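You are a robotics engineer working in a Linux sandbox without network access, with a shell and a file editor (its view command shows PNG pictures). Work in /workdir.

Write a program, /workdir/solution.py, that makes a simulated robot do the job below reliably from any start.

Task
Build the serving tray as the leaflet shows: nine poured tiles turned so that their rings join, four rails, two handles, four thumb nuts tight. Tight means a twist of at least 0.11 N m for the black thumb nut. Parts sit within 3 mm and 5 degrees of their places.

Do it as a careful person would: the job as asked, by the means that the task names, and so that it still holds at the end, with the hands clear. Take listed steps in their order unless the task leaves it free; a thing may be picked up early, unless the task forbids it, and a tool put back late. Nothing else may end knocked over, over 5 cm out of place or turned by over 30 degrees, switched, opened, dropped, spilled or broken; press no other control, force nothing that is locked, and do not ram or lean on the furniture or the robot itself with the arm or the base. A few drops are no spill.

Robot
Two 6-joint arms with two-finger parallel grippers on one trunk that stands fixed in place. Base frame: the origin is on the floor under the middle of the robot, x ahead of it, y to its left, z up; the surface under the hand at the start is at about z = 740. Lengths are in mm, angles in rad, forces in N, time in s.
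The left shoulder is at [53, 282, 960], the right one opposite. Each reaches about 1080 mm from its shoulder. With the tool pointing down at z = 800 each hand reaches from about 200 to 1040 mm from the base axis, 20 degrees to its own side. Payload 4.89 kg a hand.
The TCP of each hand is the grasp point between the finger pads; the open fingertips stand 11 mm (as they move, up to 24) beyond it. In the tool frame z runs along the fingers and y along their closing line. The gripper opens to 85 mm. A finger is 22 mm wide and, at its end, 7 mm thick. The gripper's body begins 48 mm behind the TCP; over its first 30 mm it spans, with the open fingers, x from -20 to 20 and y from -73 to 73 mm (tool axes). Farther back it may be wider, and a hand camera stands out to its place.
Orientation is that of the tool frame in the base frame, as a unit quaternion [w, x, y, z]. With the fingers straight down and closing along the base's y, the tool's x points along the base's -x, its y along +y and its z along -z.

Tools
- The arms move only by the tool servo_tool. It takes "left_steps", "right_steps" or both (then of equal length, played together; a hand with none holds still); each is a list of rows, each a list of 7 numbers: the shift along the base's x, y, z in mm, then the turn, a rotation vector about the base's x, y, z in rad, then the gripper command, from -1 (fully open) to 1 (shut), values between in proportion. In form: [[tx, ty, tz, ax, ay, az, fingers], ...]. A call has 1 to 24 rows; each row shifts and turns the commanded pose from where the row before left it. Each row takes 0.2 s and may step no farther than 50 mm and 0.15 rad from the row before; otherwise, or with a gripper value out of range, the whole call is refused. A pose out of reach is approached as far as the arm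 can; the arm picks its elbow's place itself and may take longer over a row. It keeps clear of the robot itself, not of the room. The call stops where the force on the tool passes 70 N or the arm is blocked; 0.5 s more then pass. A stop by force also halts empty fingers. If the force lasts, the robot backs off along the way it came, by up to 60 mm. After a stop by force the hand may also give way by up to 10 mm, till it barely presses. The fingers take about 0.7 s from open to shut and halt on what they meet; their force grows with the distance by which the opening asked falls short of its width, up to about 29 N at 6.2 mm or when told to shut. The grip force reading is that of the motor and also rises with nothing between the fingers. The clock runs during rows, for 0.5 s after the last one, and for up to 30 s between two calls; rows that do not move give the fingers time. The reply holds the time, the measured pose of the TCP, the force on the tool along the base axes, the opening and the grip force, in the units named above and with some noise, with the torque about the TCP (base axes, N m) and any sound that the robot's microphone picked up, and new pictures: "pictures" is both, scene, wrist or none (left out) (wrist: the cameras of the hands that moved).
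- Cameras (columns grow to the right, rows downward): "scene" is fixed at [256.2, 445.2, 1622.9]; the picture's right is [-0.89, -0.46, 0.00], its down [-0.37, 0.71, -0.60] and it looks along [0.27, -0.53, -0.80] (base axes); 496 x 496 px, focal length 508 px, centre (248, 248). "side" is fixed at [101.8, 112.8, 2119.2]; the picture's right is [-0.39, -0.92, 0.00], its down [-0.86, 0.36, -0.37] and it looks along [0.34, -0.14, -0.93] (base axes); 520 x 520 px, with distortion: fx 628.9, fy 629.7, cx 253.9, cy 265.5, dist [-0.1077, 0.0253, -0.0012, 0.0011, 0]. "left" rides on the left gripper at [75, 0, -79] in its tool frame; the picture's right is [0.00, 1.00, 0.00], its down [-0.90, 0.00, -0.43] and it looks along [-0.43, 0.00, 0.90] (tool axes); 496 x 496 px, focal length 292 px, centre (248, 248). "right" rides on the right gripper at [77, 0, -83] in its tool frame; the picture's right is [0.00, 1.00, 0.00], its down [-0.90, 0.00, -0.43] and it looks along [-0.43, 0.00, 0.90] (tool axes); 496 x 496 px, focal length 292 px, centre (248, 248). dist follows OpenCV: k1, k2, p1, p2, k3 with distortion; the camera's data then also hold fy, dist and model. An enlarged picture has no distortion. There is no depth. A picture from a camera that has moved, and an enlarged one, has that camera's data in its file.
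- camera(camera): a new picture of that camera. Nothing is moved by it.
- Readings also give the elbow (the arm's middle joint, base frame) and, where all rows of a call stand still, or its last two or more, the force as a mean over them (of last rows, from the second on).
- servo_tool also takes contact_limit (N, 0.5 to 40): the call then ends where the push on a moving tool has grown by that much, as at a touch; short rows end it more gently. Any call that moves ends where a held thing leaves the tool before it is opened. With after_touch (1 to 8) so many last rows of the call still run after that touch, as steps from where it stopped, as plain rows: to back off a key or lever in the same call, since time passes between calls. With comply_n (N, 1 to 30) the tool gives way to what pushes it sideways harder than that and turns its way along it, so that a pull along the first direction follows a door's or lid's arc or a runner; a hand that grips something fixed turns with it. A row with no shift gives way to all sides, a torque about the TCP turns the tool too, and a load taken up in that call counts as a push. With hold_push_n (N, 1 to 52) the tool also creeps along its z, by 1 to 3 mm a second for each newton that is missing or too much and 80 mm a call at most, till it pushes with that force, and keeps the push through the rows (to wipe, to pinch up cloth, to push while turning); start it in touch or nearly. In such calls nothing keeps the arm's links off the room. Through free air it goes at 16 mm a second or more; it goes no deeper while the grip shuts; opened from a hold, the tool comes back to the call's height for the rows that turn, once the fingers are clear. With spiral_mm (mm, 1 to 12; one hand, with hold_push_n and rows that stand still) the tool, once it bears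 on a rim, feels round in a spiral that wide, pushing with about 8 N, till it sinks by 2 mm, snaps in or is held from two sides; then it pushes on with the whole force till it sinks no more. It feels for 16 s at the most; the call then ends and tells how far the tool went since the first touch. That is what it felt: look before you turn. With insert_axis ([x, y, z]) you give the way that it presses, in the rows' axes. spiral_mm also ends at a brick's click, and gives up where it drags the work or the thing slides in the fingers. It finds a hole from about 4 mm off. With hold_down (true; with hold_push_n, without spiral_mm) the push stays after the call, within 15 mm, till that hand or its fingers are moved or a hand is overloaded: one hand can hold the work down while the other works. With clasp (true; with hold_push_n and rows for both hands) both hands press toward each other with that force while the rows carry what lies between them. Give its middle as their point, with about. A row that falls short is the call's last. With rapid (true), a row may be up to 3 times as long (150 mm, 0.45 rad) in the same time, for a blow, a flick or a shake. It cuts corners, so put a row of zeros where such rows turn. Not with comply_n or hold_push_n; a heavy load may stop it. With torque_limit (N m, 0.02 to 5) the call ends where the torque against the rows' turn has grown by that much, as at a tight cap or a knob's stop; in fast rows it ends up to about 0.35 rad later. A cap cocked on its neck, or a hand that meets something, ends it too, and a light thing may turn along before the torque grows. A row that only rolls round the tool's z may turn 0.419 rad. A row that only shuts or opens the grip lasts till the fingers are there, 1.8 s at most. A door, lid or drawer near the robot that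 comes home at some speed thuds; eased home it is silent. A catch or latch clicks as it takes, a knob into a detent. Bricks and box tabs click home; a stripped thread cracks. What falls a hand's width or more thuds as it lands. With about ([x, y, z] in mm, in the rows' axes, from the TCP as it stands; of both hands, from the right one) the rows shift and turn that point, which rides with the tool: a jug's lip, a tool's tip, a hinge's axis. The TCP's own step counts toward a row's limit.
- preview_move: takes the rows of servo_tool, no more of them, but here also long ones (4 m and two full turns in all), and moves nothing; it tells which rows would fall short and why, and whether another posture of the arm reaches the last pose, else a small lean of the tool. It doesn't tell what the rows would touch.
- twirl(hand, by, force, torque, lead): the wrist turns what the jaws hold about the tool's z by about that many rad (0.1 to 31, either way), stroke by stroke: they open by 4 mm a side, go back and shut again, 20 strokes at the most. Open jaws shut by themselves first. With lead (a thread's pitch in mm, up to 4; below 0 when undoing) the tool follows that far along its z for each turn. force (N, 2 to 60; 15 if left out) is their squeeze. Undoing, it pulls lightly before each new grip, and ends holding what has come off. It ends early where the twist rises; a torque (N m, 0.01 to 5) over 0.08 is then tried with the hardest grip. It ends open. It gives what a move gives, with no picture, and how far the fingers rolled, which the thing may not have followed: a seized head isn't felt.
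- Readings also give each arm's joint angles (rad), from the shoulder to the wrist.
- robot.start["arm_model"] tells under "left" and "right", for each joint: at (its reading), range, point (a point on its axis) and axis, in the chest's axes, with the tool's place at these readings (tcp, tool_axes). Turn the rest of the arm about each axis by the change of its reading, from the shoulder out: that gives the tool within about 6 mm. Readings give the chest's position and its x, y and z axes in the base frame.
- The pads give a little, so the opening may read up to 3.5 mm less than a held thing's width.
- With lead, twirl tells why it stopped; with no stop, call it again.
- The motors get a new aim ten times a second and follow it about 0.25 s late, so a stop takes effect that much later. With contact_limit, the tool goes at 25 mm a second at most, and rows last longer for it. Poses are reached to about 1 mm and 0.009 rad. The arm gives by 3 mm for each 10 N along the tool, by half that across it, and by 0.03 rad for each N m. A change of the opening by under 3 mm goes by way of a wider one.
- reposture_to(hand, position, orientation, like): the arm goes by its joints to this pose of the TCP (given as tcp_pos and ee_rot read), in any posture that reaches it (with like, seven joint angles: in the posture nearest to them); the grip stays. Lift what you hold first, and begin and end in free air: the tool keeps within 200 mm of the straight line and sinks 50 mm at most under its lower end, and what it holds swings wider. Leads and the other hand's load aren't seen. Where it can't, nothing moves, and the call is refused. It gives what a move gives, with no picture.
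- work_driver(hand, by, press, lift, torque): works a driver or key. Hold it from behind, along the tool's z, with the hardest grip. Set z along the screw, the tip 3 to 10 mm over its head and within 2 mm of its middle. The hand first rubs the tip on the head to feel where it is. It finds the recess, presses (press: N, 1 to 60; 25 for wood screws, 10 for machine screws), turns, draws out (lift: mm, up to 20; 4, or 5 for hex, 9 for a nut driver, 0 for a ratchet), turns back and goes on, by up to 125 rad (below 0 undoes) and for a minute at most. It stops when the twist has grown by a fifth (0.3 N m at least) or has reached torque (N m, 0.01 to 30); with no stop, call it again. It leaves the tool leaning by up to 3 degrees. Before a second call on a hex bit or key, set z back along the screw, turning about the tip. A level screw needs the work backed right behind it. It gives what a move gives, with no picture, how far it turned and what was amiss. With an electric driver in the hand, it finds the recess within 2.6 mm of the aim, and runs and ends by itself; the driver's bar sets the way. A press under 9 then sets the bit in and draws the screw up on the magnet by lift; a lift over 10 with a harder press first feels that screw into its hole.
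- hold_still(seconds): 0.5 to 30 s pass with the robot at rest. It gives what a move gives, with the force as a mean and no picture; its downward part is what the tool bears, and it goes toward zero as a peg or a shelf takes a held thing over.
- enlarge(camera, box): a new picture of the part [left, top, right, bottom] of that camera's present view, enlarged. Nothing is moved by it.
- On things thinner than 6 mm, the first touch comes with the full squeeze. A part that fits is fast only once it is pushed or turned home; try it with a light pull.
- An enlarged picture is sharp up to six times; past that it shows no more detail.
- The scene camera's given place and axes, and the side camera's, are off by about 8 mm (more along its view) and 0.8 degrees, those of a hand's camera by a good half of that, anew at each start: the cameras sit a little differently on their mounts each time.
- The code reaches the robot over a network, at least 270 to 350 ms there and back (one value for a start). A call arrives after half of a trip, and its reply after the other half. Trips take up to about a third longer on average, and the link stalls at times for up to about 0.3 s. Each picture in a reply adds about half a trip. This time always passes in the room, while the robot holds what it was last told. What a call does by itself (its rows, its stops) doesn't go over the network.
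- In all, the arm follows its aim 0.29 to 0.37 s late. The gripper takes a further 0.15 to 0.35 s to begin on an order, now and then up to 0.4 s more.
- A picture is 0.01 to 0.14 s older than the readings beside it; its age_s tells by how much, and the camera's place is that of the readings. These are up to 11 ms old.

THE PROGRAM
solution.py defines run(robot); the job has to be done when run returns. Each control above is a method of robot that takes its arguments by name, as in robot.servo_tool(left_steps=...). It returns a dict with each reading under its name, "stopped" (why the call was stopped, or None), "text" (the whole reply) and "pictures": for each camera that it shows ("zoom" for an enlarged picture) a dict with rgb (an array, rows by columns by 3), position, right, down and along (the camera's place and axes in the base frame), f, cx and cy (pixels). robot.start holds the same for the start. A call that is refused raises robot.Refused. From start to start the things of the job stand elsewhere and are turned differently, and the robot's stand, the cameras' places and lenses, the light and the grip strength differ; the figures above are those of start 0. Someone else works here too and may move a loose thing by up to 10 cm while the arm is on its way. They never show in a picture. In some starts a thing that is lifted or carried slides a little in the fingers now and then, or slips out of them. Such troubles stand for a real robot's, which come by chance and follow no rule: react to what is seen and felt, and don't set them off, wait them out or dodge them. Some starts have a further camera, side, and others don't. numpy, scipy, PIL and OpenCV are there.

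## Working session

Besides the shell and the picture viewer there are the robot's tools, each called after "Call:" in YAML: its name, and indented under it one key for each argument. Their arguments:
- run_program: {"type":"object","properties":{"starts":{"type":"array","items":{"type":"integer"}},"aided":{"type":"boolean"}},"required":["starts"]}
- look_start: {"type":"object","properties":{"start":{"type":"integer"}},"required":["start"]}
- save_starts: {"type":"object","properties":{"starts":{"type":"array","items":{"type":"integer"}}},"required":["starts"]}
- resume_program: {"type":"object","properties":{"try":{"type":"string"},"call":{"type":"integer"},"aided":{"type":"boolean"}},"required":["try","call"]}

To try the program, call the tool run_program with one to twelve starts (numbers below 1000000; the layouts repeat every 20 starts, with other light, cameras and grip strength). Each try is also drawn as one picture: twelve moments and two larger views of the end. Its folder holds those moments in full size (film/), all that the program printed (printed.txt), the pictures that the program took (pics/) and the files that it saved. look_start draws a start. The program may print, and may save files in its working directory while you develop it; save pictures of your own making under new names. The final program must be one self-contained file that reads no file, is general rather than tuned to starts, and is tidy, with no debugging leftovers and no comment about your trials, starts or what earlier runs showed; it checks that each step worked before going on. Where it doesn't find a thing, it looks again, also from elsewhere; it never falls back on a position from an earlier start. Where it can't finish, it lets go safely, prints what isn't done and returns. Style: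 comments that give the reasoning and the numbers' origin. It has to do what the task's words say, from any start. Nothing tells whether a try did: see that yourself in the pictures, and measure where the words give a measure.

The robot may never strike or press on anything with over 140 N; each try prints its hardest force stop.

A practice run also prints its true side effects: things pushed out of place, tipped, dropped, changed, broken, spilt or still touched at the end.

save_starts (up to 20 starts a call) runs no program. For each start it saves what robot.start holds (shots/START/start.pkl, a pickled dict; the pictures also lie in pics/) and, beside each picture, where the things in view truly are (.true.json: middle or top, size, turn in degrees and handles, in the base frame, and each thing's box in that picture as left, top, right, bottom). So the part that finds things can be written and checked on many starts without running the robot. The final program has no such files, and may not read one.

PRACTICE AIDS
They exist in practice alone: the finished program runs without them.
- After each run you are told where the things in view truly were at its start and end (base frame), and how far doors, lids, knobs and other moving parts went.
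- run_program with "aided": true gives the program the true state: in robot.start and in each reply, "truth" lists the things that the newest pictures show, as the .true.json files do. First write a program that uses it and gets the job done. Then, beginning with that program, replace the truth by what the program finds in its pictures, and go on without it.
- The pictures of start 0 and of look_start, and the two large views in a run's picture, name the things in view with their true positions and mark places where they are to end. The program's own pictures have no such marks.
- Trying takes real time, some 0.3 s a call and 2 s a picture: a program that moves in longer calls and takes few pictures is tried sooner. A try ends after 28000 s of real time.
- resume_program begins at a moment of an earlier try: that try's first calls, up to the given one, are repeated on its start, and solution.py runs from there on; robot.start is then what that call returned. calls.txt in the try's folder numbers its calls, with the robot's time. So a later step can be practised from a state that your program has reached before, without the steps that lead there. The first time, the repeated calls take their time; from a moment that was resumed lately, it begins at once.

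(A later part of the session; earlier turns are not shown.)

```bash
cd /workdir && ls && wc -l src/* && cat my/mk.sh my/ed.py my/ev.sh && cat src/a_core.py
```

```text
my
pics
runs
shots
solution.py
src
src_017
start0
   323 src/a_core.py
   443 src/b_parts.py
    91 src/c_table.py
   321 src/d_job.py
    83 src/dev.py
   536 src/e_job.py
    39 src/x1.py
    27 src/x10.py
    41 src/x2.py
    24 src/x3.py
    22 src/x4.py
     8 src/x5.py
    27 src/x6.py
    35 src/x7.py
     8 src/x8.py
    17 src/x9.py
  2045 total
cd /workdir; cat src/[a-f]_*.py > my/sol.py; cat my/sol.py src/dev.py src/${1:-x5}.py > solution.py; python3 -c "import ast;ast.parse(open('solution.py').read())"
import glob
def sub(old,new,count=1):
    hits=[f for f in sorted(glob.glob('/workdir/src/[a-f]_*.py'))+['/workdir/src/dev.py'] if old in open(f).read()]
    assert len(hits)==1,(hits,old[:60])
    s=open(hits[0]).read(); assert s.count(old)==count,(s.count(old),old[:60]); open(hits[0],'w').write(s.replace(old,new))
def cut(start,end,new):
    hits=[f for f in sorted(glob.glob('/workdir/src/[a-f]_*.py'))+['/workdir/src/dev.py'] if start in open(f).read()]
    assert len(hits)==1,(hits,start[:60])
    s=open(hits[0]).read(); assert s.count(start)==1,start; a=s.index(start); b=s.index(end,a+1) if end else len(s); open(hits[0],'w').write(s[:a]+new+s[b:])
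grep -E "INJECT|Setback|examined|SET_RIGHT|DRAG|PUT_DOWN|MAKE_WAY|SLIDE|TIGHTEN|move (set_right)" /workdir/runs/$1/dev.txt | grep -v "injected" | sed -E 's/ [0-9]+s\]/]/; s/\*\* Setback://; s/\(stopped in row.*\)//; s/  +/ /g' | cut -c1-${2:-120}
import functools
import itertools

import cv2
import numpy as np
from scipy.ndimage import gaussian_filter1d, map_coordinates
from scipy.optimize import least_squares, minimize
from scipy.spatial.transform import Rotation

DOWN = np.diag([-1.0, 1.0, -1.0])
UP = np.array([0.0, 0.0, 1.0])
QUARTER = np.pi / 2
CIRCLE = np.array([[np.cos(a), np.sin(a), 0] for a in np.arange(32) * np.pi / 16])


class Trouble(Exception):
    """A step did not work out."""


class Lost(Trouble):
    """A part is not where it was."""

    def __init__(self, part, text):
        super().__init__(text)
        self.part = part


# ---------------------------------------------------------------- poses

def turn(vector):
    return Rotation.from_rotvec(vector).as_matrix()


def rotvec(matrix):
    return Rotation.from_matrix(matrix).as_rotvec()


def pose(position=(0, 0, 0), yaw=0.0, axes=None):
    """A 4 x 4 pose: the given axes, turned by yaw about the vertical, at position."""
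    T = np.eye(4)
    T[:2, :2] = [[np.cos(yaw), -np.sin(yaw)], [np.sin(yaw), np.cos(yaw)]]
    if axes is not None:
        T[:3, :3] = T[:3, :3] @ axes
    T[:3, 3] = position
    return T


def nudged(T, x):
    """T shifted by x[:3] and turned by x[3:6], both in its own axes."""
    return T @ pose(x[:3], axes=turn(x[3:6]))


def raised(T, height):
    return pose(UP * height) @ T


def at_height(T, z):
    return raised(T, z - T[2, 3])


def apply(T, points):
    return np.asarray(points, float) @ T[:3, :3].T + T[:3, 3]


def inverse(T):
    return pose(-T[:3, :3].T @ T[:3, 3], axes=T[:3, :3].T)


def yaw_of(T):
    """Heading, read off the y axis: that is the same for a part and for a tool pointing down."""
    return np.arctan2(-T[0, 1], T[1, 1])


def tilt_of(T):
    return np.arccos(np.clip(T[2, 2], -1, 1))


def roll_of(T):
    """How far T is turned from upright about its own x axis."""
    return np.arctan2(T[2, 1], T[2, 2])


def rolled(angle, height=0.0):
    """A turn about the line that runs along x at that height."""
    return pose(UP * height, axes=turn([angle, 0, 0])) @ pose(-UP * height)


def between(a, b, t):
    """The pose at the share t of the way from a to b. The heading never passes 180 degrees, where the wrist ends."""
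    spin = yaw_of(b) - yaw_of(a)
    lean = rotvec(turn(-UP * spin) @ b[:3, :3] @ a[:3, :3].T)
    return pose(a[:3, 3] + t * (b[:3, 3] - a[:3, 3]), t * spin, turn(t * lean) @ a[:3, :3])


def wrap(angle, period=2 * np.pi):
    return (angle + period / 2) % period - period / 2


def corners(T, half_x, half_y, z=0.0):
    return apply(T, [[sx * half_x, sy * half_y, z] for sx in (-1, 1) for sy in (-1, 1)])


def cuboid(half_x, half_y, low, high):
    return np.concatenate([corners(np.eye(4), half_x, half_y, z) for z in (low, high)])


def plane_points(T, half_x, half_y, step):
    """A raster on the x-y plane of T: rows run along x, columns along y."""
    x = np.arange(-round(half_x / step), round(half_x / step) + 1) * step
    y = np.arange(-round(half_y / step), round(half_y / step) + 1) * step
    return T[:3, 3] + x[:, None, None] * T[:3, 0] + y[:, None] * T[:3, 1]


# ---------------------------------------------------------------- pictures

def tone(rgb):
    """Two colour ratios and the lightness, in logarithms: a colour cast or dim light only shifts them."""
    log = np.log(np.asarray(rgb, np.float32) + 8)
    return np.stack([log[..., 0] - log[..., 1], log[..., 2] - log[..., 1], 0.5 * log.mean(-1)], -1)


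class View:
    """A picture with its camera. `mount` corrects the camera's stated pose; tones are taken against the table's."""

    def __init__(self, picture, mount=np.zeros(6), table_tone=0.0):
        self.rgb = np.asarray(picture["rgb"], np.float32)
        self.tones = tone(self.rgb) - table_tone
        self.f, self.centre = picture["f"], np.array([picture["cx"], picture["cy"]])
        u, _, v = np.linalg.svd(np.stack([picture[k] for k in ("right", "down", "along")], 1))
        self.stated = pose(picture["position"], axes=u @ v)
        self.set_mount(mount)

    def set_mount(self, mount):
        self.T = nudged(self.stated, mount)
        self.eye = self.T[:3, 3]

    def project(self, points):
        d = (np.asarray(points, float) - self.eye) @ self.T[:3, :3]
        return self.centre + self.f * d[..., :2] / np.maximum(d[..., 2:], 1e-3)

    def on_plane(self, pixels, T, z=0.0):
        """Where the pixels' rays meet the level z of the frame T, in T's axes."""
        d = (np.asarray(pixels, float) - self.centre) / self.f
        rays = np.concatenate([d, np.ones(d.shape[:-1] + (1,))], -1) @ self.T[:3, :3].T @ T[:3, :3]
        eye = apply(inverse(T), self.eye)
        return eye + rays * ((z - eye[2]) / rays[..., 2])[..., None]

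    def sample(self, points, image=None):
        """The picture's values at the points; NaN outside it. Pixel i spans i to i + 1."""
        uv = (self.project(points) - 0.5).astype(np.float32)
        image = self.rgb if image is None else image
        out = cv2.remap(image, uv.reshape(len(uv), -1, 2), None, cv2.INTER_LINEAR, borderValue=(np.nan,) * 4)
        return out.reshape(uv.shape[:-1] + image.shape[2:])

    def silhouette(self, kind, T):
        """The pixels that a part at T covers."""
        mask = np.zeros(self.rgb.shape[:2], np.uint8)
        for block in kind.blocks():
            # The corners are given in sixteenths of a pixel.
            outline = np.clip(16 * self.project(apply(T, block)) - 8, -1e6, 1e6).astype(np.int32)
            cv2.fillConvexPoly(mask, cv2.convexHull(outline), 1, shift=4)
        return mask

    def hide_beyond(self, points):
        """Blanks the rows from the uppermost of these points down, to leave out the fingers."""
        row = max(int(self.project(points)[:, 1].min()) - 3, 0)
        self.rgb[row:] = self.tones[row:] = np.nan
        return self


# ---------------------------------------------------------------- arms

def tip_length(opening):
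    """How far the fingertips stand beyond the TCP; measured by touching the table."""
    return np.interp(opening, [0, 20, 30, 50, 60, 70, 85], [23.9, 24.1, 23.4, 20.8, 18.9, 16.3, 10.9])


@functools.cache
def hand_points(opening):
    """Points on the outside of the hand, in the tool's axes: fingers, links, body, camera."""
    tip, inner = tip_length(opening), opening / 2
    boxes = [(11, inner, tip), (11, inner + 7, tip), (11, inner + 12, tip - 18), (14, inner + 24, tip - 40),
             (17, inner * 2 / 3 + 42, tip / 2 - 44), *((20, inner / 3 + 59, z) for z in (-48, -63, -78))]
    points = [[sx * x, sy * y, z] for x, y, z in boxes for sx in (-1, -0.5, 0, 0.5, 1) for sy in (-1, 1)]
    points += [45 * d + [0, 0, z] for d in CIRCLE[::2] for z in (-78, -100, -125, -160, -200, -280)]
    points += [[x, y, z] for x in (55, 80, 105) for y in (-24, 24) for z in (-65, -115)]
    return np.array(points)


class Arm:
    """One arm. `T` is the tool's measured pose and `aim` the pose that it is taken to be commanded to.

    `load` is the part in its fingers, and `held` that part's pose in the tool's axes.
    """

    def __init__(self, robot, name):
        self.robot, self.name = robot, name
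        self.side = 1 if name == "left" else -1
        self.mount, self.table_tone, self.fingers = np.zeros(6), 0.0, -1.0
        self.load = self.held = None
        self.read(robot.start)
        self.aim = self.T
        self.whole = robot.start["pictures"][name]
        self.stated_camera = inverse(self.T) @ View(self.whole).stated
        self.root = np.add(robot.start["chest position"], robot.start["arm_model"][name]["point"][0])

    def read(self, reply):
        w, x, y, z = reply[self.name + "_ee_rot"]
        self.T = pose(reply[self.name + "_tcp_pos"], axes=Rotation.from_quat([x, y, z, w]).as_matrix())
        self.width = reply[self.name + "_grip_width"]
        self.force = np.array(reply.get(self.name + "_mean force", reply[self.name + "_wrist_force"]))
        self.moment = np.array(reply[self.name + "_moment"])
        self.stopped = reply["stopped"]
        return reply

    @property
    def camera(self):
        """The hand camera's pose in the tool's axes."""
        return nudged(self.stated_camera, self.mount)

    def reaches(self, T):
        """Whether the pose is within the arm's reach, and within the wrist's travel with some to spare."""
        # From arm_model: the wrist lies 242 mm behind the TCP, 134 mm beside the arm's plane and 100 mm
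        # beyond the end of the forearm; upper arm and forearm stretch to 817 mm; the last joint turns 3.05 rad.
        wrist = apply(T, [0, 0, -242]) - self.root
        distance = max(np.hypot(*wrist[:2]), 135.0)
        straight = np.arctan2(wrist[1], wrist[0]) + self.side * np.arcsin(134 / distance)
        pitch = np.arctan2(T[:2, 2] @ [np.cos(straight), np.sin(straight)], -T[2, 2])
        out, up = np.sqrt(distance ** 2 - 134 ** 2) - 100 * np.cos(pitch), wrist[2] - 100 * np.sin(pitch)
        yaw = yaw_of(T)
        # The forearm's end, some 60 mm in radius, has to stay off the table when the tool leans.
        # Nearer than 300 mm the elbow swings back against the trunk.
        # The other hand waits 470 mm to its own side, and both are 146 mm wide.
        return (np.hypot(out, up) < 800 and self.root[2] + up > T[2, 3] + 70 and min(distance, T[0, 3]) > 300
                and abs(yaw - straight) < 2.85 and abs(yaw) < 2.95 and self.side * T[1, 3] > -260)

    def rows(self, start, goal, step):
        """Rows for a straight move, of that many mm and a little under 0.15 rad at most."""
        angle = 20 * np.linalg.norm(rotvec(between(start, goal, 0.05)[:3, :3] @ start[:3, :3].T))
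        n = int(max(np.linalg.norm((goal - start)[:3, 3]) / step, angle / 0.14)) + 1
        path = [between(start, goal, i / n) for i in range(n + 1)]
        return [[*(b - a)[:3, 3], *rotvec(b[:3, :3] @ a[:3, :3].T), self.fingers] for a, b in zip(path, path[1:])]

    def move(self, *goals, step=40.0, rest=3, **options):
        """Goes through the poses and comes to rest. Returns False if something stopped it."""
        rows = []
        for start, goal in zip((self.aim,) + goals, goals):
            rows += self.rows(start, goal, step)
        rows += [[0.0] * 6 + [self.fingers]] * rest
        for part in np.array_split(rows, (len(rows) + 23) // 24):
            self.read(self.robot.servo_tool(**{self.name + "_steps": part.tolist()}, **options))
            if self.stopped:
                break
        self.aim = goals[-1] if goals else self.aim
        off = inverse(self.aim) @ self.T
        if self.stopped or "hold_push_n" in options or np.linalg.norm(off[:3, 3]) > 3.5:
            self.aim = self.T
        elif goals and np.linalg.norm(self.force) < 2:
            # The tool scatters by about 0.5 mm round its aim, so one reading corrects the aim only in part.
            self.aim = nudged(self.aim, 0.4 * np.r_[off[:3, 3], rotvec(off[:3, :3])])
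        return not self.stopped

    def go(self, *goals, within=3.5, **options):
        """A move through free air, which has to arrive within that many mm."""
        for path in (goals, goals[-1:]):
            if not self.move(*path, **options):
                raise Trouble(f"the {self.name} arm was stopped ({self.stopped})")
            if np.linalg.norm((self.T - goals[-1])[:3, 3]) < within:
                return
        raise Trouble(f"the {self.name} arm does not get to {goals[-1][:3, 3].round()}")

    def set_opening(self, opening):
        self.fingers = float(1 - 2 * opening / 85)

    def grip(self, opening):
        self.set_opening(opening)
        self.move(rest=4)

    def is_empty(self):
        """Whether fingers that were told to shut have nothing between them; the thinnest hold is 9 mm."""
        return self.width < 5

    def settle(self, goal, points, tolerance, tries=8):
        """Brings the points (in the tool's axes) to where the goal puts them. Returns how far off they stay."""
        for i in range(tries + 1):
            error = apply(self.T, points) - apply(goal, points)
            off = max(np.hypot(error[:, 0], error[:, 1]).max(), np.abs(error[:, 2]).max() / 2)
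            if off < tolerance or i == tries:
                return off
            # Steps under 1 mm or 0.008 rad may be ignored, so a correction goes by way of a larger one.
            twisted = np.linalg.norm(error - error.mean(0), axis=1).max() > 0.6 * tolerance
            self.go(raised(nudged(goal, [0, 0, 0, 0, 0, 0.012 * twisted]), 1.5), goal, rest=2)

    def look(self, points=None):
        """A picture from the hand camera, enlarged to just hold the points if there are any."""
        if points is None:
            return View(self.robot.camera(camera=self.name)["pictures"][self.name], self.mount, self.table_tone)
        size = len(self.whole["rgb"])
        d = apply(inverse(self.T @ self.camera), points).reshape(-1, 3)
        uv = np.clip([self.whole["cx"], self.whole["cy"]] + self.whole["f"] * d[:, :2] / d[:, 2:], 0, size)
        half = int(np.clip(np.ptp(uv, axis=0).max() / 2 + 2, size / 12 + 1, size / 2))
        if half > 0.42 * size:
            return self.look()
        u, v = np.clip((uv.min(0) + uv.max(0)) / 2, half, size - half).astype(int).tolist()
        reply = self.robot.enlarge(camera=self.name, box=[u - half, v - half, u + half, v + half])
        return View(reply["pictures"]["zoom"], self.mount, self.table_tone)

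    def look_around(self, points=None):
        """Such a picture down to the fingertips."""
        return self.look(points).hide_beyond(corners(self.T, 12, self.width / 2, tip_length(self.width)))

    def facing(self, point, distance, yaw=0.0, pitch=0.0, roll=0.0, row=-0.25, column=0.0):
        """The tool pose that shows the point from that distance, above the fingers in the picture."""
        T = pose(yaw=yaw, axes=turn([0, pitch, 0]) @ turn([roll, 0, 0]) @ DOWN)
        ray = np.array([column, row, 1]) / np.linalg.norm([column, row, 1])
        T[:3, 3] = point - apply(T @ self.camera, ray * distance)
        return T

    def over(self, point, height, yaw=0.0):
        """The pose with the tool pointing down and the camera straight above the point."""
        T = pose(yaw=yaw, axes=DOWN)
        T[:3, 3] = point + UP * height - apply(T, self.camera[:3, 3])
        return T
```

```bash
cd /workdir && cat src/b_parts.py
```

```text
# ---------------------------------------------------------------- the parts

PITCH = 53.0
STUD = 91.0
BOARD = 12.0
STUD_TIP = 32.0
SHOULDER = 81.0
RIB = 3.4
BOW = 32.0
TOPPLED = np.radians(100.6)
TWIST = 0.18
STUD_RIM = np.r_[2 * CIRCLE, 3 * CIRCLE - UP], np.r_[CIRCLE, CIRCLE]
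RIB_OUTLINE = np.array([[1.0, 0.0], [1.0, 1.8], [0.3, RIB]])

COLOURS = {"table": (120, 120, 120), "white": (155, 165, 185), "gold": (145, 120, 40), "teal": (20, 100, 115),
           "blue": (30, 50, 145), "navy": (22, 28, 65), "walnut": (108, 88, 83), "brass": (135, 102, 28),
           "black": (26, 28, 33), "wood": (109, 88, 72)}
RINGS = ((8, "white"), (29, "gold"), (36.3, "white"), (58.5, "teal"), (65.5, "white"), (76, "teal"),
         (87.3, "blue"), (93.5, "white"), (999, "navy"))


class Kind:
    """A sort of part. Its origin is the middle of its underside, and x runs along it."""

    def __init__(self, name, half, height, turns, tips, colour=None, cell=None, end_height=None):
        self.name, self.half, self.height = name, np.array(half, float), height
        self.turns, self.tips, self.colour, self.cell = turns, tips, colour, cell
        self.end_height = height if end_height is None else end_height
        self.long = half[0] > half[1]
        self.bevel = 0.38 if cell else 0.15 if colour == "walnut" else 0.0
        self.width, self.tall = (10, 36) if colour == "brass" else (2 * half[1], height)
        # A rail's top is no darker than the shadow round it, so it is told by its hue.
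        self.weights = np.float32([1, 1, 0.15 if colour == "walnut" else 1])

    def covers(self, points, margin=0.0):
        if self is NUT:
            return np.hypot(points[..., 0], points[..., 1]) <= self.half[0] + margin
        return (np.abs(points[..., :2]) <= self.half + margin).all(-1)

    def top(self, points):
        return np.where(np.abs(points[..., 0]) > SHOULDER, self.end_height, self.height)

    def paint(self, points):
        """The colours of the part's upper face at the points."""
        if self.cell is None:
            return np.array(COLOURS[self.colour])
        radius = np.linalg.norm(points[..., :2] + PITCH * np.array(self.cell), axis=-1)
        return np.array([COLOURS[name] for _, name in RINGS])[np.searchsorted([r for r, _ in RINGS], radius)]

    @functools.cache
    def pattern(self, step, margin=6.0):
        """A raster of points on the part and on the table round it, and their tones as a camera blurs them."""
        half = np.round((self.half + margin) / step) * step
        points = plane_points(np.eye(4), *half, step / 3)
        rgb = np.where(self.covers(points)[..., None], self.paint(points), COLOURS["table"]).astype(np.float32)
        tones = tone(cv2.GaussianBlur(rgb, (0, 0), 1.2 / (step / 3))[::3, ::3]) * self.weights
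        points = points[::3, ::3]
        points[..., 2] = self.top(points)
        return points, tones

    @functools.cache
    def blocks(self):
        """Convex pieces, each given by its corners, that make up the part's body."""
        if self is NUT:
            return [np.r_[12 * CIRCLE[::2], 12 * CIRCLE[::2] + self.height * UP]]
        if self is HANDLE:
            bow = [[-45, 0, 7], [-45, 0, 25], [-38, 0, BOW], [38, 0, BOW], [45, 0, 25], [45, 0, 7]]
            ball = 4.5 * np.r_[CIRCLE[::8], np.roll(CIRCLE[::4], 1, axis=1)]
            return [cuboid(101, 6, 0, 3), cuboid(96, 10, 0, 3), *(np.r_[ball + a, ball + b] for a, b in zip(bow, bow[1:]))]
        if self in RAILS:
            return [cuboid(SHOULDER, 10, 0, 18), cuboid(101, 10, self.end_height - 9, self.end_height)]
        return [cuboid(*self.half, 0, self.height or -BOARD)]

    def lowest(self, T):
        return apply(T, np.concatenate(self.blocks()))[:, 2].min()

    @functools.cache
    def rim(self):
        """Points on the edges of the upper face, and the directions that lead out of it there."""
        if self is NUT:
            points, normals = np.r_[11.4 * CIRCLE, 4.35 * CIRCLE], np.r_[CIRCLE, CIRCLE]
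        else:
            marks = []
            for axis in (0, 1):
                span = self.half[1 - axis] - (7.5 if self is HANDLE else 2.5)
                for along in np.linspace(-span, span, max(int(span / 2), 5)):
                    for sign in (-1, 1):
                        normal = sign * np.eye(3)[axis]
                        marks.append((normal * (self.half[axis] - self.bevel) + along * np.eye(3)[1 - axis], normal))
            if self.long:
                marks += [(3.5 * d + [sign * STUD, 0, 0], -d) for sign in (-1, 1) for d in CIRCLE[::2]]
            points, normals = map(np.array, zip(*marks))
        return points + np.outer(self.top(points), UP), normals


class Tray(Kind):
    """The base with the parts that are in place on it, taken as one thing. Its origin is on the base's top."""

    def __init__(self, done=()):
        super().__init__("base", (101, 101), 0, 4, (), "wood")
        self.done = tuple(done)
        self.cells = [tuple(np.round(slot[:2, 3] / PITCH).astype(int)) for kind, slot in done if kind.cell]

    def paint(self, points):
        flat = np.abs(points[..., :2])
        ribs = (np.abs(wrap(flat - PITCH / 2, PITCH)).min(-1) < 1.3) & (flat.max(-1) < SHOULDER)
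        rgb = np.where(ribs[..., None], COLOURS["black"], COLOURS["wood"])
        for kind, slot in self.done:
            local = apply(inverse(slot), points)
            covered = kind.covers(local)
            rgb[covered] = kind.paint(local[covered])
        return rgb

    def top(self, points):
        height = np.zeros(points.shape[:-1])
        for kind, slot in self.done:
            height[kind.covers(apply(inverse(slot), points), 1.5)] = slot[2, 3] + kind.height
        return height

    def rim(self):
        """The rims of the tiles."""
        rims = [(apply(slot, kind.rim()[0]), kind.rim()[1] @ slot[:3, :3].T) for kind, slot in self.done if kind.cell]
        return [np.concatenate(both) for both in zip(*rims)]


MIDDLE = Kind("middle tile", (25, 25), 10, 4, (2.5, 5.5), cell=(0, 0))
EDGE = Kind("edge tile", (25, 25), 10, 1, (2.5, 5.5), cell=(1, 0))
CORNER = Kind("corner tile", (25, 25), 10, 1, (4, 5.5), cell=(1, 1))
LOW_RAIL = Kind("lower rail", (101, 10), 18, 2, (11, 13.5), "walnut", end_height=9)
HIGH_RAIL = Kind("upper rail", (101, 10), 18, 2, (11, 13.5), "walnut")
HANDLE = Kind("handle", (101, 10), 3, 2, (14, 22), "brass")
NUT = Kind("thumb nut", (12, 12), 11, 1, (3, 5.5), "black")
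RAILS = (LOW_RAIL, HIGH_RAIL)
KINDS = (MIDDLE, EDGE, CORNER, *RAILS, HANDLE, NUT)


def likeness(view, kind, T, margin=6.0):
    """Correlation (1 at best) between the picture and a part lying at T, and the picture's contrast."""
    points, tones = kind.pattern(1.5, margin)
    seen = view.sample(apply(T, points), view.tones) * kind.weights
    # Where a flank of the part faces the camera, the rim beyond it shows that flank, not the table.
    eye = apply(inverse(T), view.eye)
    foot = points + (eye - points) * (points[..., 2:] / (points[..., 2:] - eye[2]))
    known = np.isfinite(seen[..., 0])
    if known.mean() < 0.9:
        return 0.0, 0.0
    known &= kind.covers(points) | ~kind.covers(foot)
    seen, tones = seen[known] - seen[known].mean(0), tones[known] - tones[known].mean(0)
    product = (seen * tones).sum()
    return product / np.sqrt((seen ** 2).sum() * (tones ** 2).sum() + 1e-9), product / (tones ** 2).sum()


def is_turned_so(view, kind, T):
    """Whether the tile at T shows this pattern, turned so, rather than another. Glare dims all alike."""
    best = max((likeness(view, other, T @ pose(yaw=i * QUARTER), 0.0)[0], other is kind and i == 0)
               for other in (MIDDLE, EDGE, CORNER) for i in range(4 // other.turns))
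    return best[0] > 0.2 and best[1]


def climb(views, kind, T, axes=(0, 1, 5), first=3.0, last=0.5):
    """Slides and turns T, along and about these of its axes, to where the likeness is best."""
    def score(trial):
        return np.mean([likeness(view, kind, trial)[0] for view in views])

    moves = np.eye(6)[list(axes)] / [1, 1, 1, 25, kind.half[0], kind.half[0]]
    best, size = score(T), first
    while size >= last:
        trials = [nudged(T, move * size * sign) for move in moves for sign in (-1, 1)]
        scores = [score(trial) for trial in trials]
        if max(scores) > best + 1e-4:
            best, T = max(scores), trials[np.argmax(scores)]
        else:
            size /= 2
    return best, T


class Part:
    def __init__(self, kind, T, score=0.0):
        self.kind, self.T, self.score = kind, T, score
        self.sure, self.tried = False, []

    def flip(self):
        """Takes the underside for the top: a nut stays a nut, and one sort of rail becomes the other."""
        self.T = self.T @ rolled(np.pi, self.kind.height / 2)
        self.kind = {LOW_RAIL: HIGH_RAIL, HIGH_RAIL: LOW_RAIL, NUT: NUT}[self.kind]

    def grip_line(self):
        """A frame in the middle of what the fingers take of it: x along the part, z as near upright as can be."""
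        return self.T @ pose(UP * (BOW if self.kind is HANDLE else self.kind.height / 2)) @ rolled(-roll_of(self.T))

    def is_same(self, other):
        """Whether the two look alike and lie alike."""
        off = inverse(other.T) @ self.T
        return (self.kind.colour == other.kind.colour and self.kind.cell == other.kind.cell
                and abs(off[0, 3]) < 0.3 * self.kind.half[0] + 5 and abs(off[1, 3]) < 10
                and (self.kind is NUT or abs(wrap(yaw_of(off), 2 * np.pi / self.kind.turns)) < 0.25))

    def overlaps(self, other):
        """Whether the two cannot both be there: a middle point of one lies in the other."""
        return any(b.kind.covers(apply(inverse(b.T) @ a.T, np.outer([-0.5, 0, 0.5], [a.kind.half[0], 0, 0]))).any()
                   for a, b in ((self, other), (other, self)))


def is_gone(view, part):
    """Whether the view shows the part's place, but not the part."""
    points = corners(part.T, *(part.kind.half + 10))
    return np.isfinite(view.sample(points)).all() and likeness(view, part.kind, part.T)[0] < 0.3


def without_doubles(parts):
    kept = []
    for part in sorted(parts, key=lambda p: -p.score):
        if not any(part.overlaps(other) for other in kept):
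            kept.append(part)
    return kept


def find_parts(view, frame, radius, kinds=KINDS, least=0.6):
    """The parts that lie level with the frame, within about that radius of it, and are at least that alike."""
    step, hits = 3.0, []
    blurred = cv2.GaussianBlur(view.tones, (0, 0), 1.0 * view.f / (view.eye[2] - frame[2, 3]))
    for i, yaw in enumerate(yaw_of(frame) + np.radians(np.arange(-45, 45, 3.75))):
        points = plane_points(pose(frame[:3, 3] + 8 * UP, yaw), radius, radius, step)
        image = view.sample(points, blurred)
        image = np.where(np.isnan(image), np.nanmedian(image[::4, ::4], axis=(0, 1)), image)
        for kind in kinds:
            # Only large parts need the fine steps in heading; both sorts of rail look alike at this size.
            if (i % 3 and kind.half[0] < 50) or (i and kind is NUT) or (kind is LOW_RAIL and HIGH_RAIL in kinds):
                continue
            for quarter in range(1 if kind is NUT else 4 // kind.turns):
                model = np.ascontiguousarray(np.rot90(kind.pattern(step)[1], quarter))
                match = cv2.matchTemplate(image * kind.weights, model, cv2.TM_CCOEFF_NORMED)
                peaks = (match > least - 0.05) & (match == cv2.dilate(match, np.ones((7, 7), np.uint8)))
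                for row, col in np.argwhere(peaks):
                    place = points[row + model.shape[0] // 2, col + model.shape[1] // 2] - 8 * UP
                    hits.append(Part(kind, pose(place, yaw + quarter * QUARTER), match[row, col]))
    parts = []
    for kind in kinds:
        for hit in without_doubles([h for h in hits if h.kind is kind and likeness(view, kind, h.T)[1] > 0.2]):
            for sort in RAILS if kind in RAILS else (kind,):
                score, T = climb([view], sort, hit.T)
                if score > least and likeness(view, sort, T)[1] > 0.3:
                    # A part that the picture's border cuts may seem shifted, so a whole view of it ranks higher.
                    cut = np.isnan(view.sample(corners(T, *(sort.half + 6), sort.height))).any()
                    parts.append(Part(sort, T, score - 0.15 * cut))
    return without_doubles(parts)


def edge_profiles(view, T, rim, across):
    """How clear an edge there is, from 0 to 1, along a short line across each rim point."""
    points, normals = rim
    lines = points[:, None] + normals[:, None] * across[:, None]
    sideways = np.cross(UP, normals)[:, None, None] * np.linspace(-0.4, 0.4, 5)[:, None]
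    colour = np.log(view.sample(apply(T, lines[:, :, None] + sideways)).mean(2) + 20)
    pixel = np.linalg.norm(view.eye - T[:3, 3]) / view.f
    width = max(1.5, 0.6 * pixel / (across[1] - across[0]))
    step = gaussian_filter1d(colour, width, axis=1, order=1, mode="nearest") * 2.5 * width
    # Shadows change only the lightness, so that counts for less than the colour.
    size = np.nan_to_num(np.linalg.norm(step - 0.6 * step.mean(-1, keepdims=True), axis=-1))
    return size / (0.5 * size + 0.5 * size.max(1, keepdims=True) + 0.05)


def fit_rim(views, T, rim, spread, reach=3.0, pivot=None):
    """Moves T so that the rim lies on edges. `spread` is how far it may be off along and about the pivot's axes.

    Returns the pose and the share of the rim points in view that have an edge right there.
    """
    points, normals = rim
    pivot = T if pivot is None else pivot
    relative, x, chance = inverse(pivot) @ T, np.zeros(6), np.random.default_rng(0)
    scatter = np.eye(6)
    for span in (reach, np.sqrt(reach), 1.0):
        across = np.linspace(-1.3 * span, 1.3 * span, 27 + 2 * int(3 * span))
        here, *near = [nudged(pivot, (x + dx) * spread) @ relative for dx in [np.zeros(6), *0.01 * np.eye(6)]]
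        profiles, slopes = [], []
        for view in views:
            seen = np.isfinite(view.sample(apply(here, points))[:, 0])
            profiles.append(edge_profiles(view, here, rim, across)[seen])
            moved = [view.on_plane(view.project(apply(other, points)), here, points[:, 2]) for other in near]
            slopes.append(100 * ((np.array(moved) - points) * normals).sum(-1)[:, seen])
        profiles, slopes = np.vstack(profiles), np.hstack(slopes)
        if len(profiles) < 12:
            return T, 0.0

        def clarity(steps):
            column = (steps @ slopes - across[0]) / (across[1] - across[0])
            return map_coordinates(profiles, [np.indices(column.shape)[1], column], order=1)

        # Random trials are drawn ever closer round the best ones; single edges would mislead a local search.
        step = np.zeros(6)
        for count in (3000,) + (500,) * 6:
            trials = chance.multivariate_normal(step, scatter, count)
            best = trials[np.argsort(0.005 * ((x + trials) ** 2).sum(1) - clarity(trials).mean(1))[:30]]
            step, scatter = best.mean(0), 1.5 * np.cov(best.T)
        x = x + step
        scatter = np.linalg.inv(np.eye(6) + slopes @ slopes.T / len(profiles) / (0.2 * span) ** 2)
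    return nudged(pivot, x * spread) @ relative, (clarity(step[None]) > 0.4).mean()


# ---------------------------------------------------------------- parts that lie anyhow

def evidence(view, kind, known):
    """For each pixel: 1 if it has the part's colour, -1 if not, and 0 if one of the known parts accounts for it."""
    red, blue, light = np.moveaxis(cv2.GaussianBlur(view.tones, (0, 0), 0.8), -1, 0)
    # In glare and in shade, the wood is 0.05 to 0.3 redder than the table and brass 0.35 to 1.1 less blue.
    if kind is HANDLE:
        coloured, mistakable = blue < -0.35, (HANDLE, MIDDLE)
    elif kind is NUT:
        coloured, mistakable = (light - blue < -0.5) & (np.abs(blue - 0.08) < 0.27) & (np.abs(red) < 0.15), (NUT,)
    else:
        coloured, mistakable = (red > 0.05) & (blue > -0.35), RAILS
    accounted = np.zeros(red.shape, np.uint8)
    for part in sorted(known, key=lambda p: p.T[2, 3] + p.kind.height):
        same = part.kind in mistakable or (kind in RAILS and part.kind.colour == "wood")
        accounted[view.silhouette(part.kind, part.T) > 0] = same
    return np.float32(np.where(coloured, 1.0 - cv2.dilate(accounted, np.ones((5, 5))), -1.0) * np.isfinite(red))


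def shares(view, signs, kind, T):
    """How much of a part at T shows its colour, how much another, and how much of a 6 mm border has its colour too."""
    mask = view.silhouette(kind, T)
    border = cv2.distanceTransform(1 - mask, cv2.DIST_L2, 3) < 6 * view.f / np.linalg.norm(view.eye - T[:3, 3])
    inside, border = signs[mask > 0], signs[border & (mask == 0)]
    return np.array([found.sum() / max(len(found), 1) for found in (inside > 0, inside < 0, border > 0)])


def find_patches(view, signs, kind, frame, radius, allowed):
    """Rough poses for the part, where a patch of about its size has its colour."""
    step, hits = 3.0, []
    for yaw in np.radians(np.arange(0, 180, 5) if kind.long else [0]):
        points = plane_points(pose(frame[:3, 3] + 22 * UP, yaw), radius, radius, step)
        image = np.float32((view.sample(points, signs) > 0) & allowed(points))
        share = cv2.blur(image, (7, round(2 * kind.half[0] / step)), borderType=cv2.BORDER_CONSTANT)
        peaks = (share > (0.2 if kind.long else 0.5)) & (share == cv2.dilate(share, np.ones((21, 21), np.uint8)))
        for row, col in np.argwhere(peaks):
            hits.append(Part(kind, pose(points[row, col] - kind.tall / 2 * UP, yaw), share[row, col]))
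    return without_doubles(hits)


def fit_body(views, signs, kind, T):
    """The pose near T, lying on any side, whose outlines best cover what speaks for the part in the views."""
    middle = pose(UP * kind.tall / 2)
    scale = np.array([8, 4, 6, 0.3, 5 / kind.half[0], 4 / kind.half[0]])

    def improve(start, images, size):
        def place(x):
            return start @ middle @ pose(x[:3], axes=turn([0, x[4], x[5]])) @ rolled(x[3]) @ inverse(middle)

        def cost(x):
            return -sum(image[view.silhouette(kind, place(x * scale)) > 0].sum() for view, image in zip(views, images))

        fit = minimize(cost, np.zeros(6), method="Nelder-Mead",
                       options=dict(initial_simplex=size * np.r_[np.zeros((1, 6)), np.eye(6)], maxfev=250))
        return fit.fun, place(fit.x * scale)

    # Blurred and with little penalty, the evidence draws the outline from farther off.
    blurred = [cv2.GaussianBlur(np.maximum(image, -0.15), (0, 0), 3) for image in signs]
    fits = []
    for i in range(4 if kind in RAILS else 6):
        start = T @ (pose(yaw=i * np.pi / 5) @ rolled(QUARTER * (i > 0), 5.5) if kind is NUT else
                     rolled(i * (QUARTER if kind in RAILS else np.pi / 3), kind.tall / 2))
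        fit = None, start
        for images, size in ((blurred, 1.5), (signs, 0.7), (signs, -0.4)):
            fit = improve(fit[1], images, size)
        fits.append(fit)
    return min(fits, key=lambda fit: fit[0])[1]


# ---------------------------------------------------------------- the base

def rib_marks(view, base, reach, filled=()):
    """Both edges of the bare ribs where they show near their expected places: (axis, offset, pixels)."""
    across = np.arange(-reach, reach + 0.01, 0.1)
    marks = []
    for axis, line, cell in np.ndindex(2, 4, 3):
        if any((c[axis] in (line - 2, line - 1)) and c[1 - axis] == cell - 1 for c in filled):
            continue
        offset = (line - 1.5) * PITCH
        for along in (cell - 1 + np.linspace(-0.3, 0.3, 4)) * PITCH:
            local = np.zeros((len(across), 5, 3))
            local[..., axis], local[..., 1 - axis] = offset + across[:, None], along + np.linspace(-2, 2, 5)
            red = view.sample(apply(base, local))[..., 0].mean(1)
            if np.isnan(red).any():
                continue
            first = last = np.argmin(gaussian_filter1d(red, 5))
            dark, wood = red[first], min(red[:5].mean(), red[-5:].mean())
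            if wood < 1.6 * dark + 10:
                continue
            level = (dark + wood) / 2
            while first > 0 and red[first] < level:
                first -= 1
            while last < len(red) - 1 and red[last] < level:
                last += 1
            edges = np.zeros((2, 3))
            edges[:, 1 - axis] = along
            edges[0, axis] = offset + across[first] + 0.1 * (red[first] - level) / (red[first] - red[first + 1])
            edges[1, axis] = offset + across[last] - 0.1 * (red[last] - level) / (red[last] - red[last - 1])
            if edges[1, axis] - edges[0, axis] < 5:
                marks.append((axis, offset, *view.project(apply(base, edges)).ravel()))
    return np.array(marks).reshape(-1, 6)


def rib_errors(view, base, marks):
    """How far (mm) the ribs' middles are seen from where that base pose puts them."""
    axis, n = marks[:, 0].astype(int), np.arange(len(marks))
    eye = apply(inverse(base), view.eye)
    error = 0
    for sign, pixels in ((-1, marks[:, 2:4]), (1, marks[:, 4:6])):
        seen = view.on_plane(pixels, base)[n, axis]
        slope = (seen - eye[axis]) / eye[2]
        # On the far side of a rib the outline is its top, not its foot.
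        outline = (RIB_OUTLINE[:, 0] + sign * slope[:, None] * RIB_OUTLINE[:, 1]).max(1)
        error = error + (seen - marks[:, 1] - sign * outline) / 2
    return error


def fit_ribs(views, base, reaches, filled=(), height=False, mount=None):
    """Refines the base's pose on its ribs; if asked, also its height and the camera's mount.

    Returns the pose, the mount, and the least number of marks that agree in any view and direction.
    """
    x = np.r_[base[:3, 3], yaw_of(base), np.zeros(6) if mount is None else mount]
    free = np.array([True, True, height, True] + [mount is not None] * 6)
    scale = np.array([1, 1, 1, 0.01, 1, 1, 1, 0.01, 0.01, 0.01])

    def errors(values):
        x[free] = values
        if mount is not None:
            for view in views:
                view.set_mount(x[4:])
        return [rib_errors(view, pose(x[:3], x[3]), m) for view, m in zip(views, marks)]

    for reach in reaches:
        marks = [rib_marks(view, pose(x[:3], x[3]), reach, filled) for view in views]
        start = x[free]
        # A weak pull toward the start keeps a fit on few marks from wandering.
        fit = least_squares(lambda v: np.concatenate(errors(v) + [(v - start) / scale[free] / 100]), start,
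                            loss="soft_l1", f_scale=0.15, x_scale=scale[free])
        final = errors(fit.x)
    good = min((np.abs(e[m[:, 0] == axis]) < 0.45).sum() for e, m in zip(final, marks) for axis in (0, 1))
    return pose(x[:3], x[3]), x[4:], good
```

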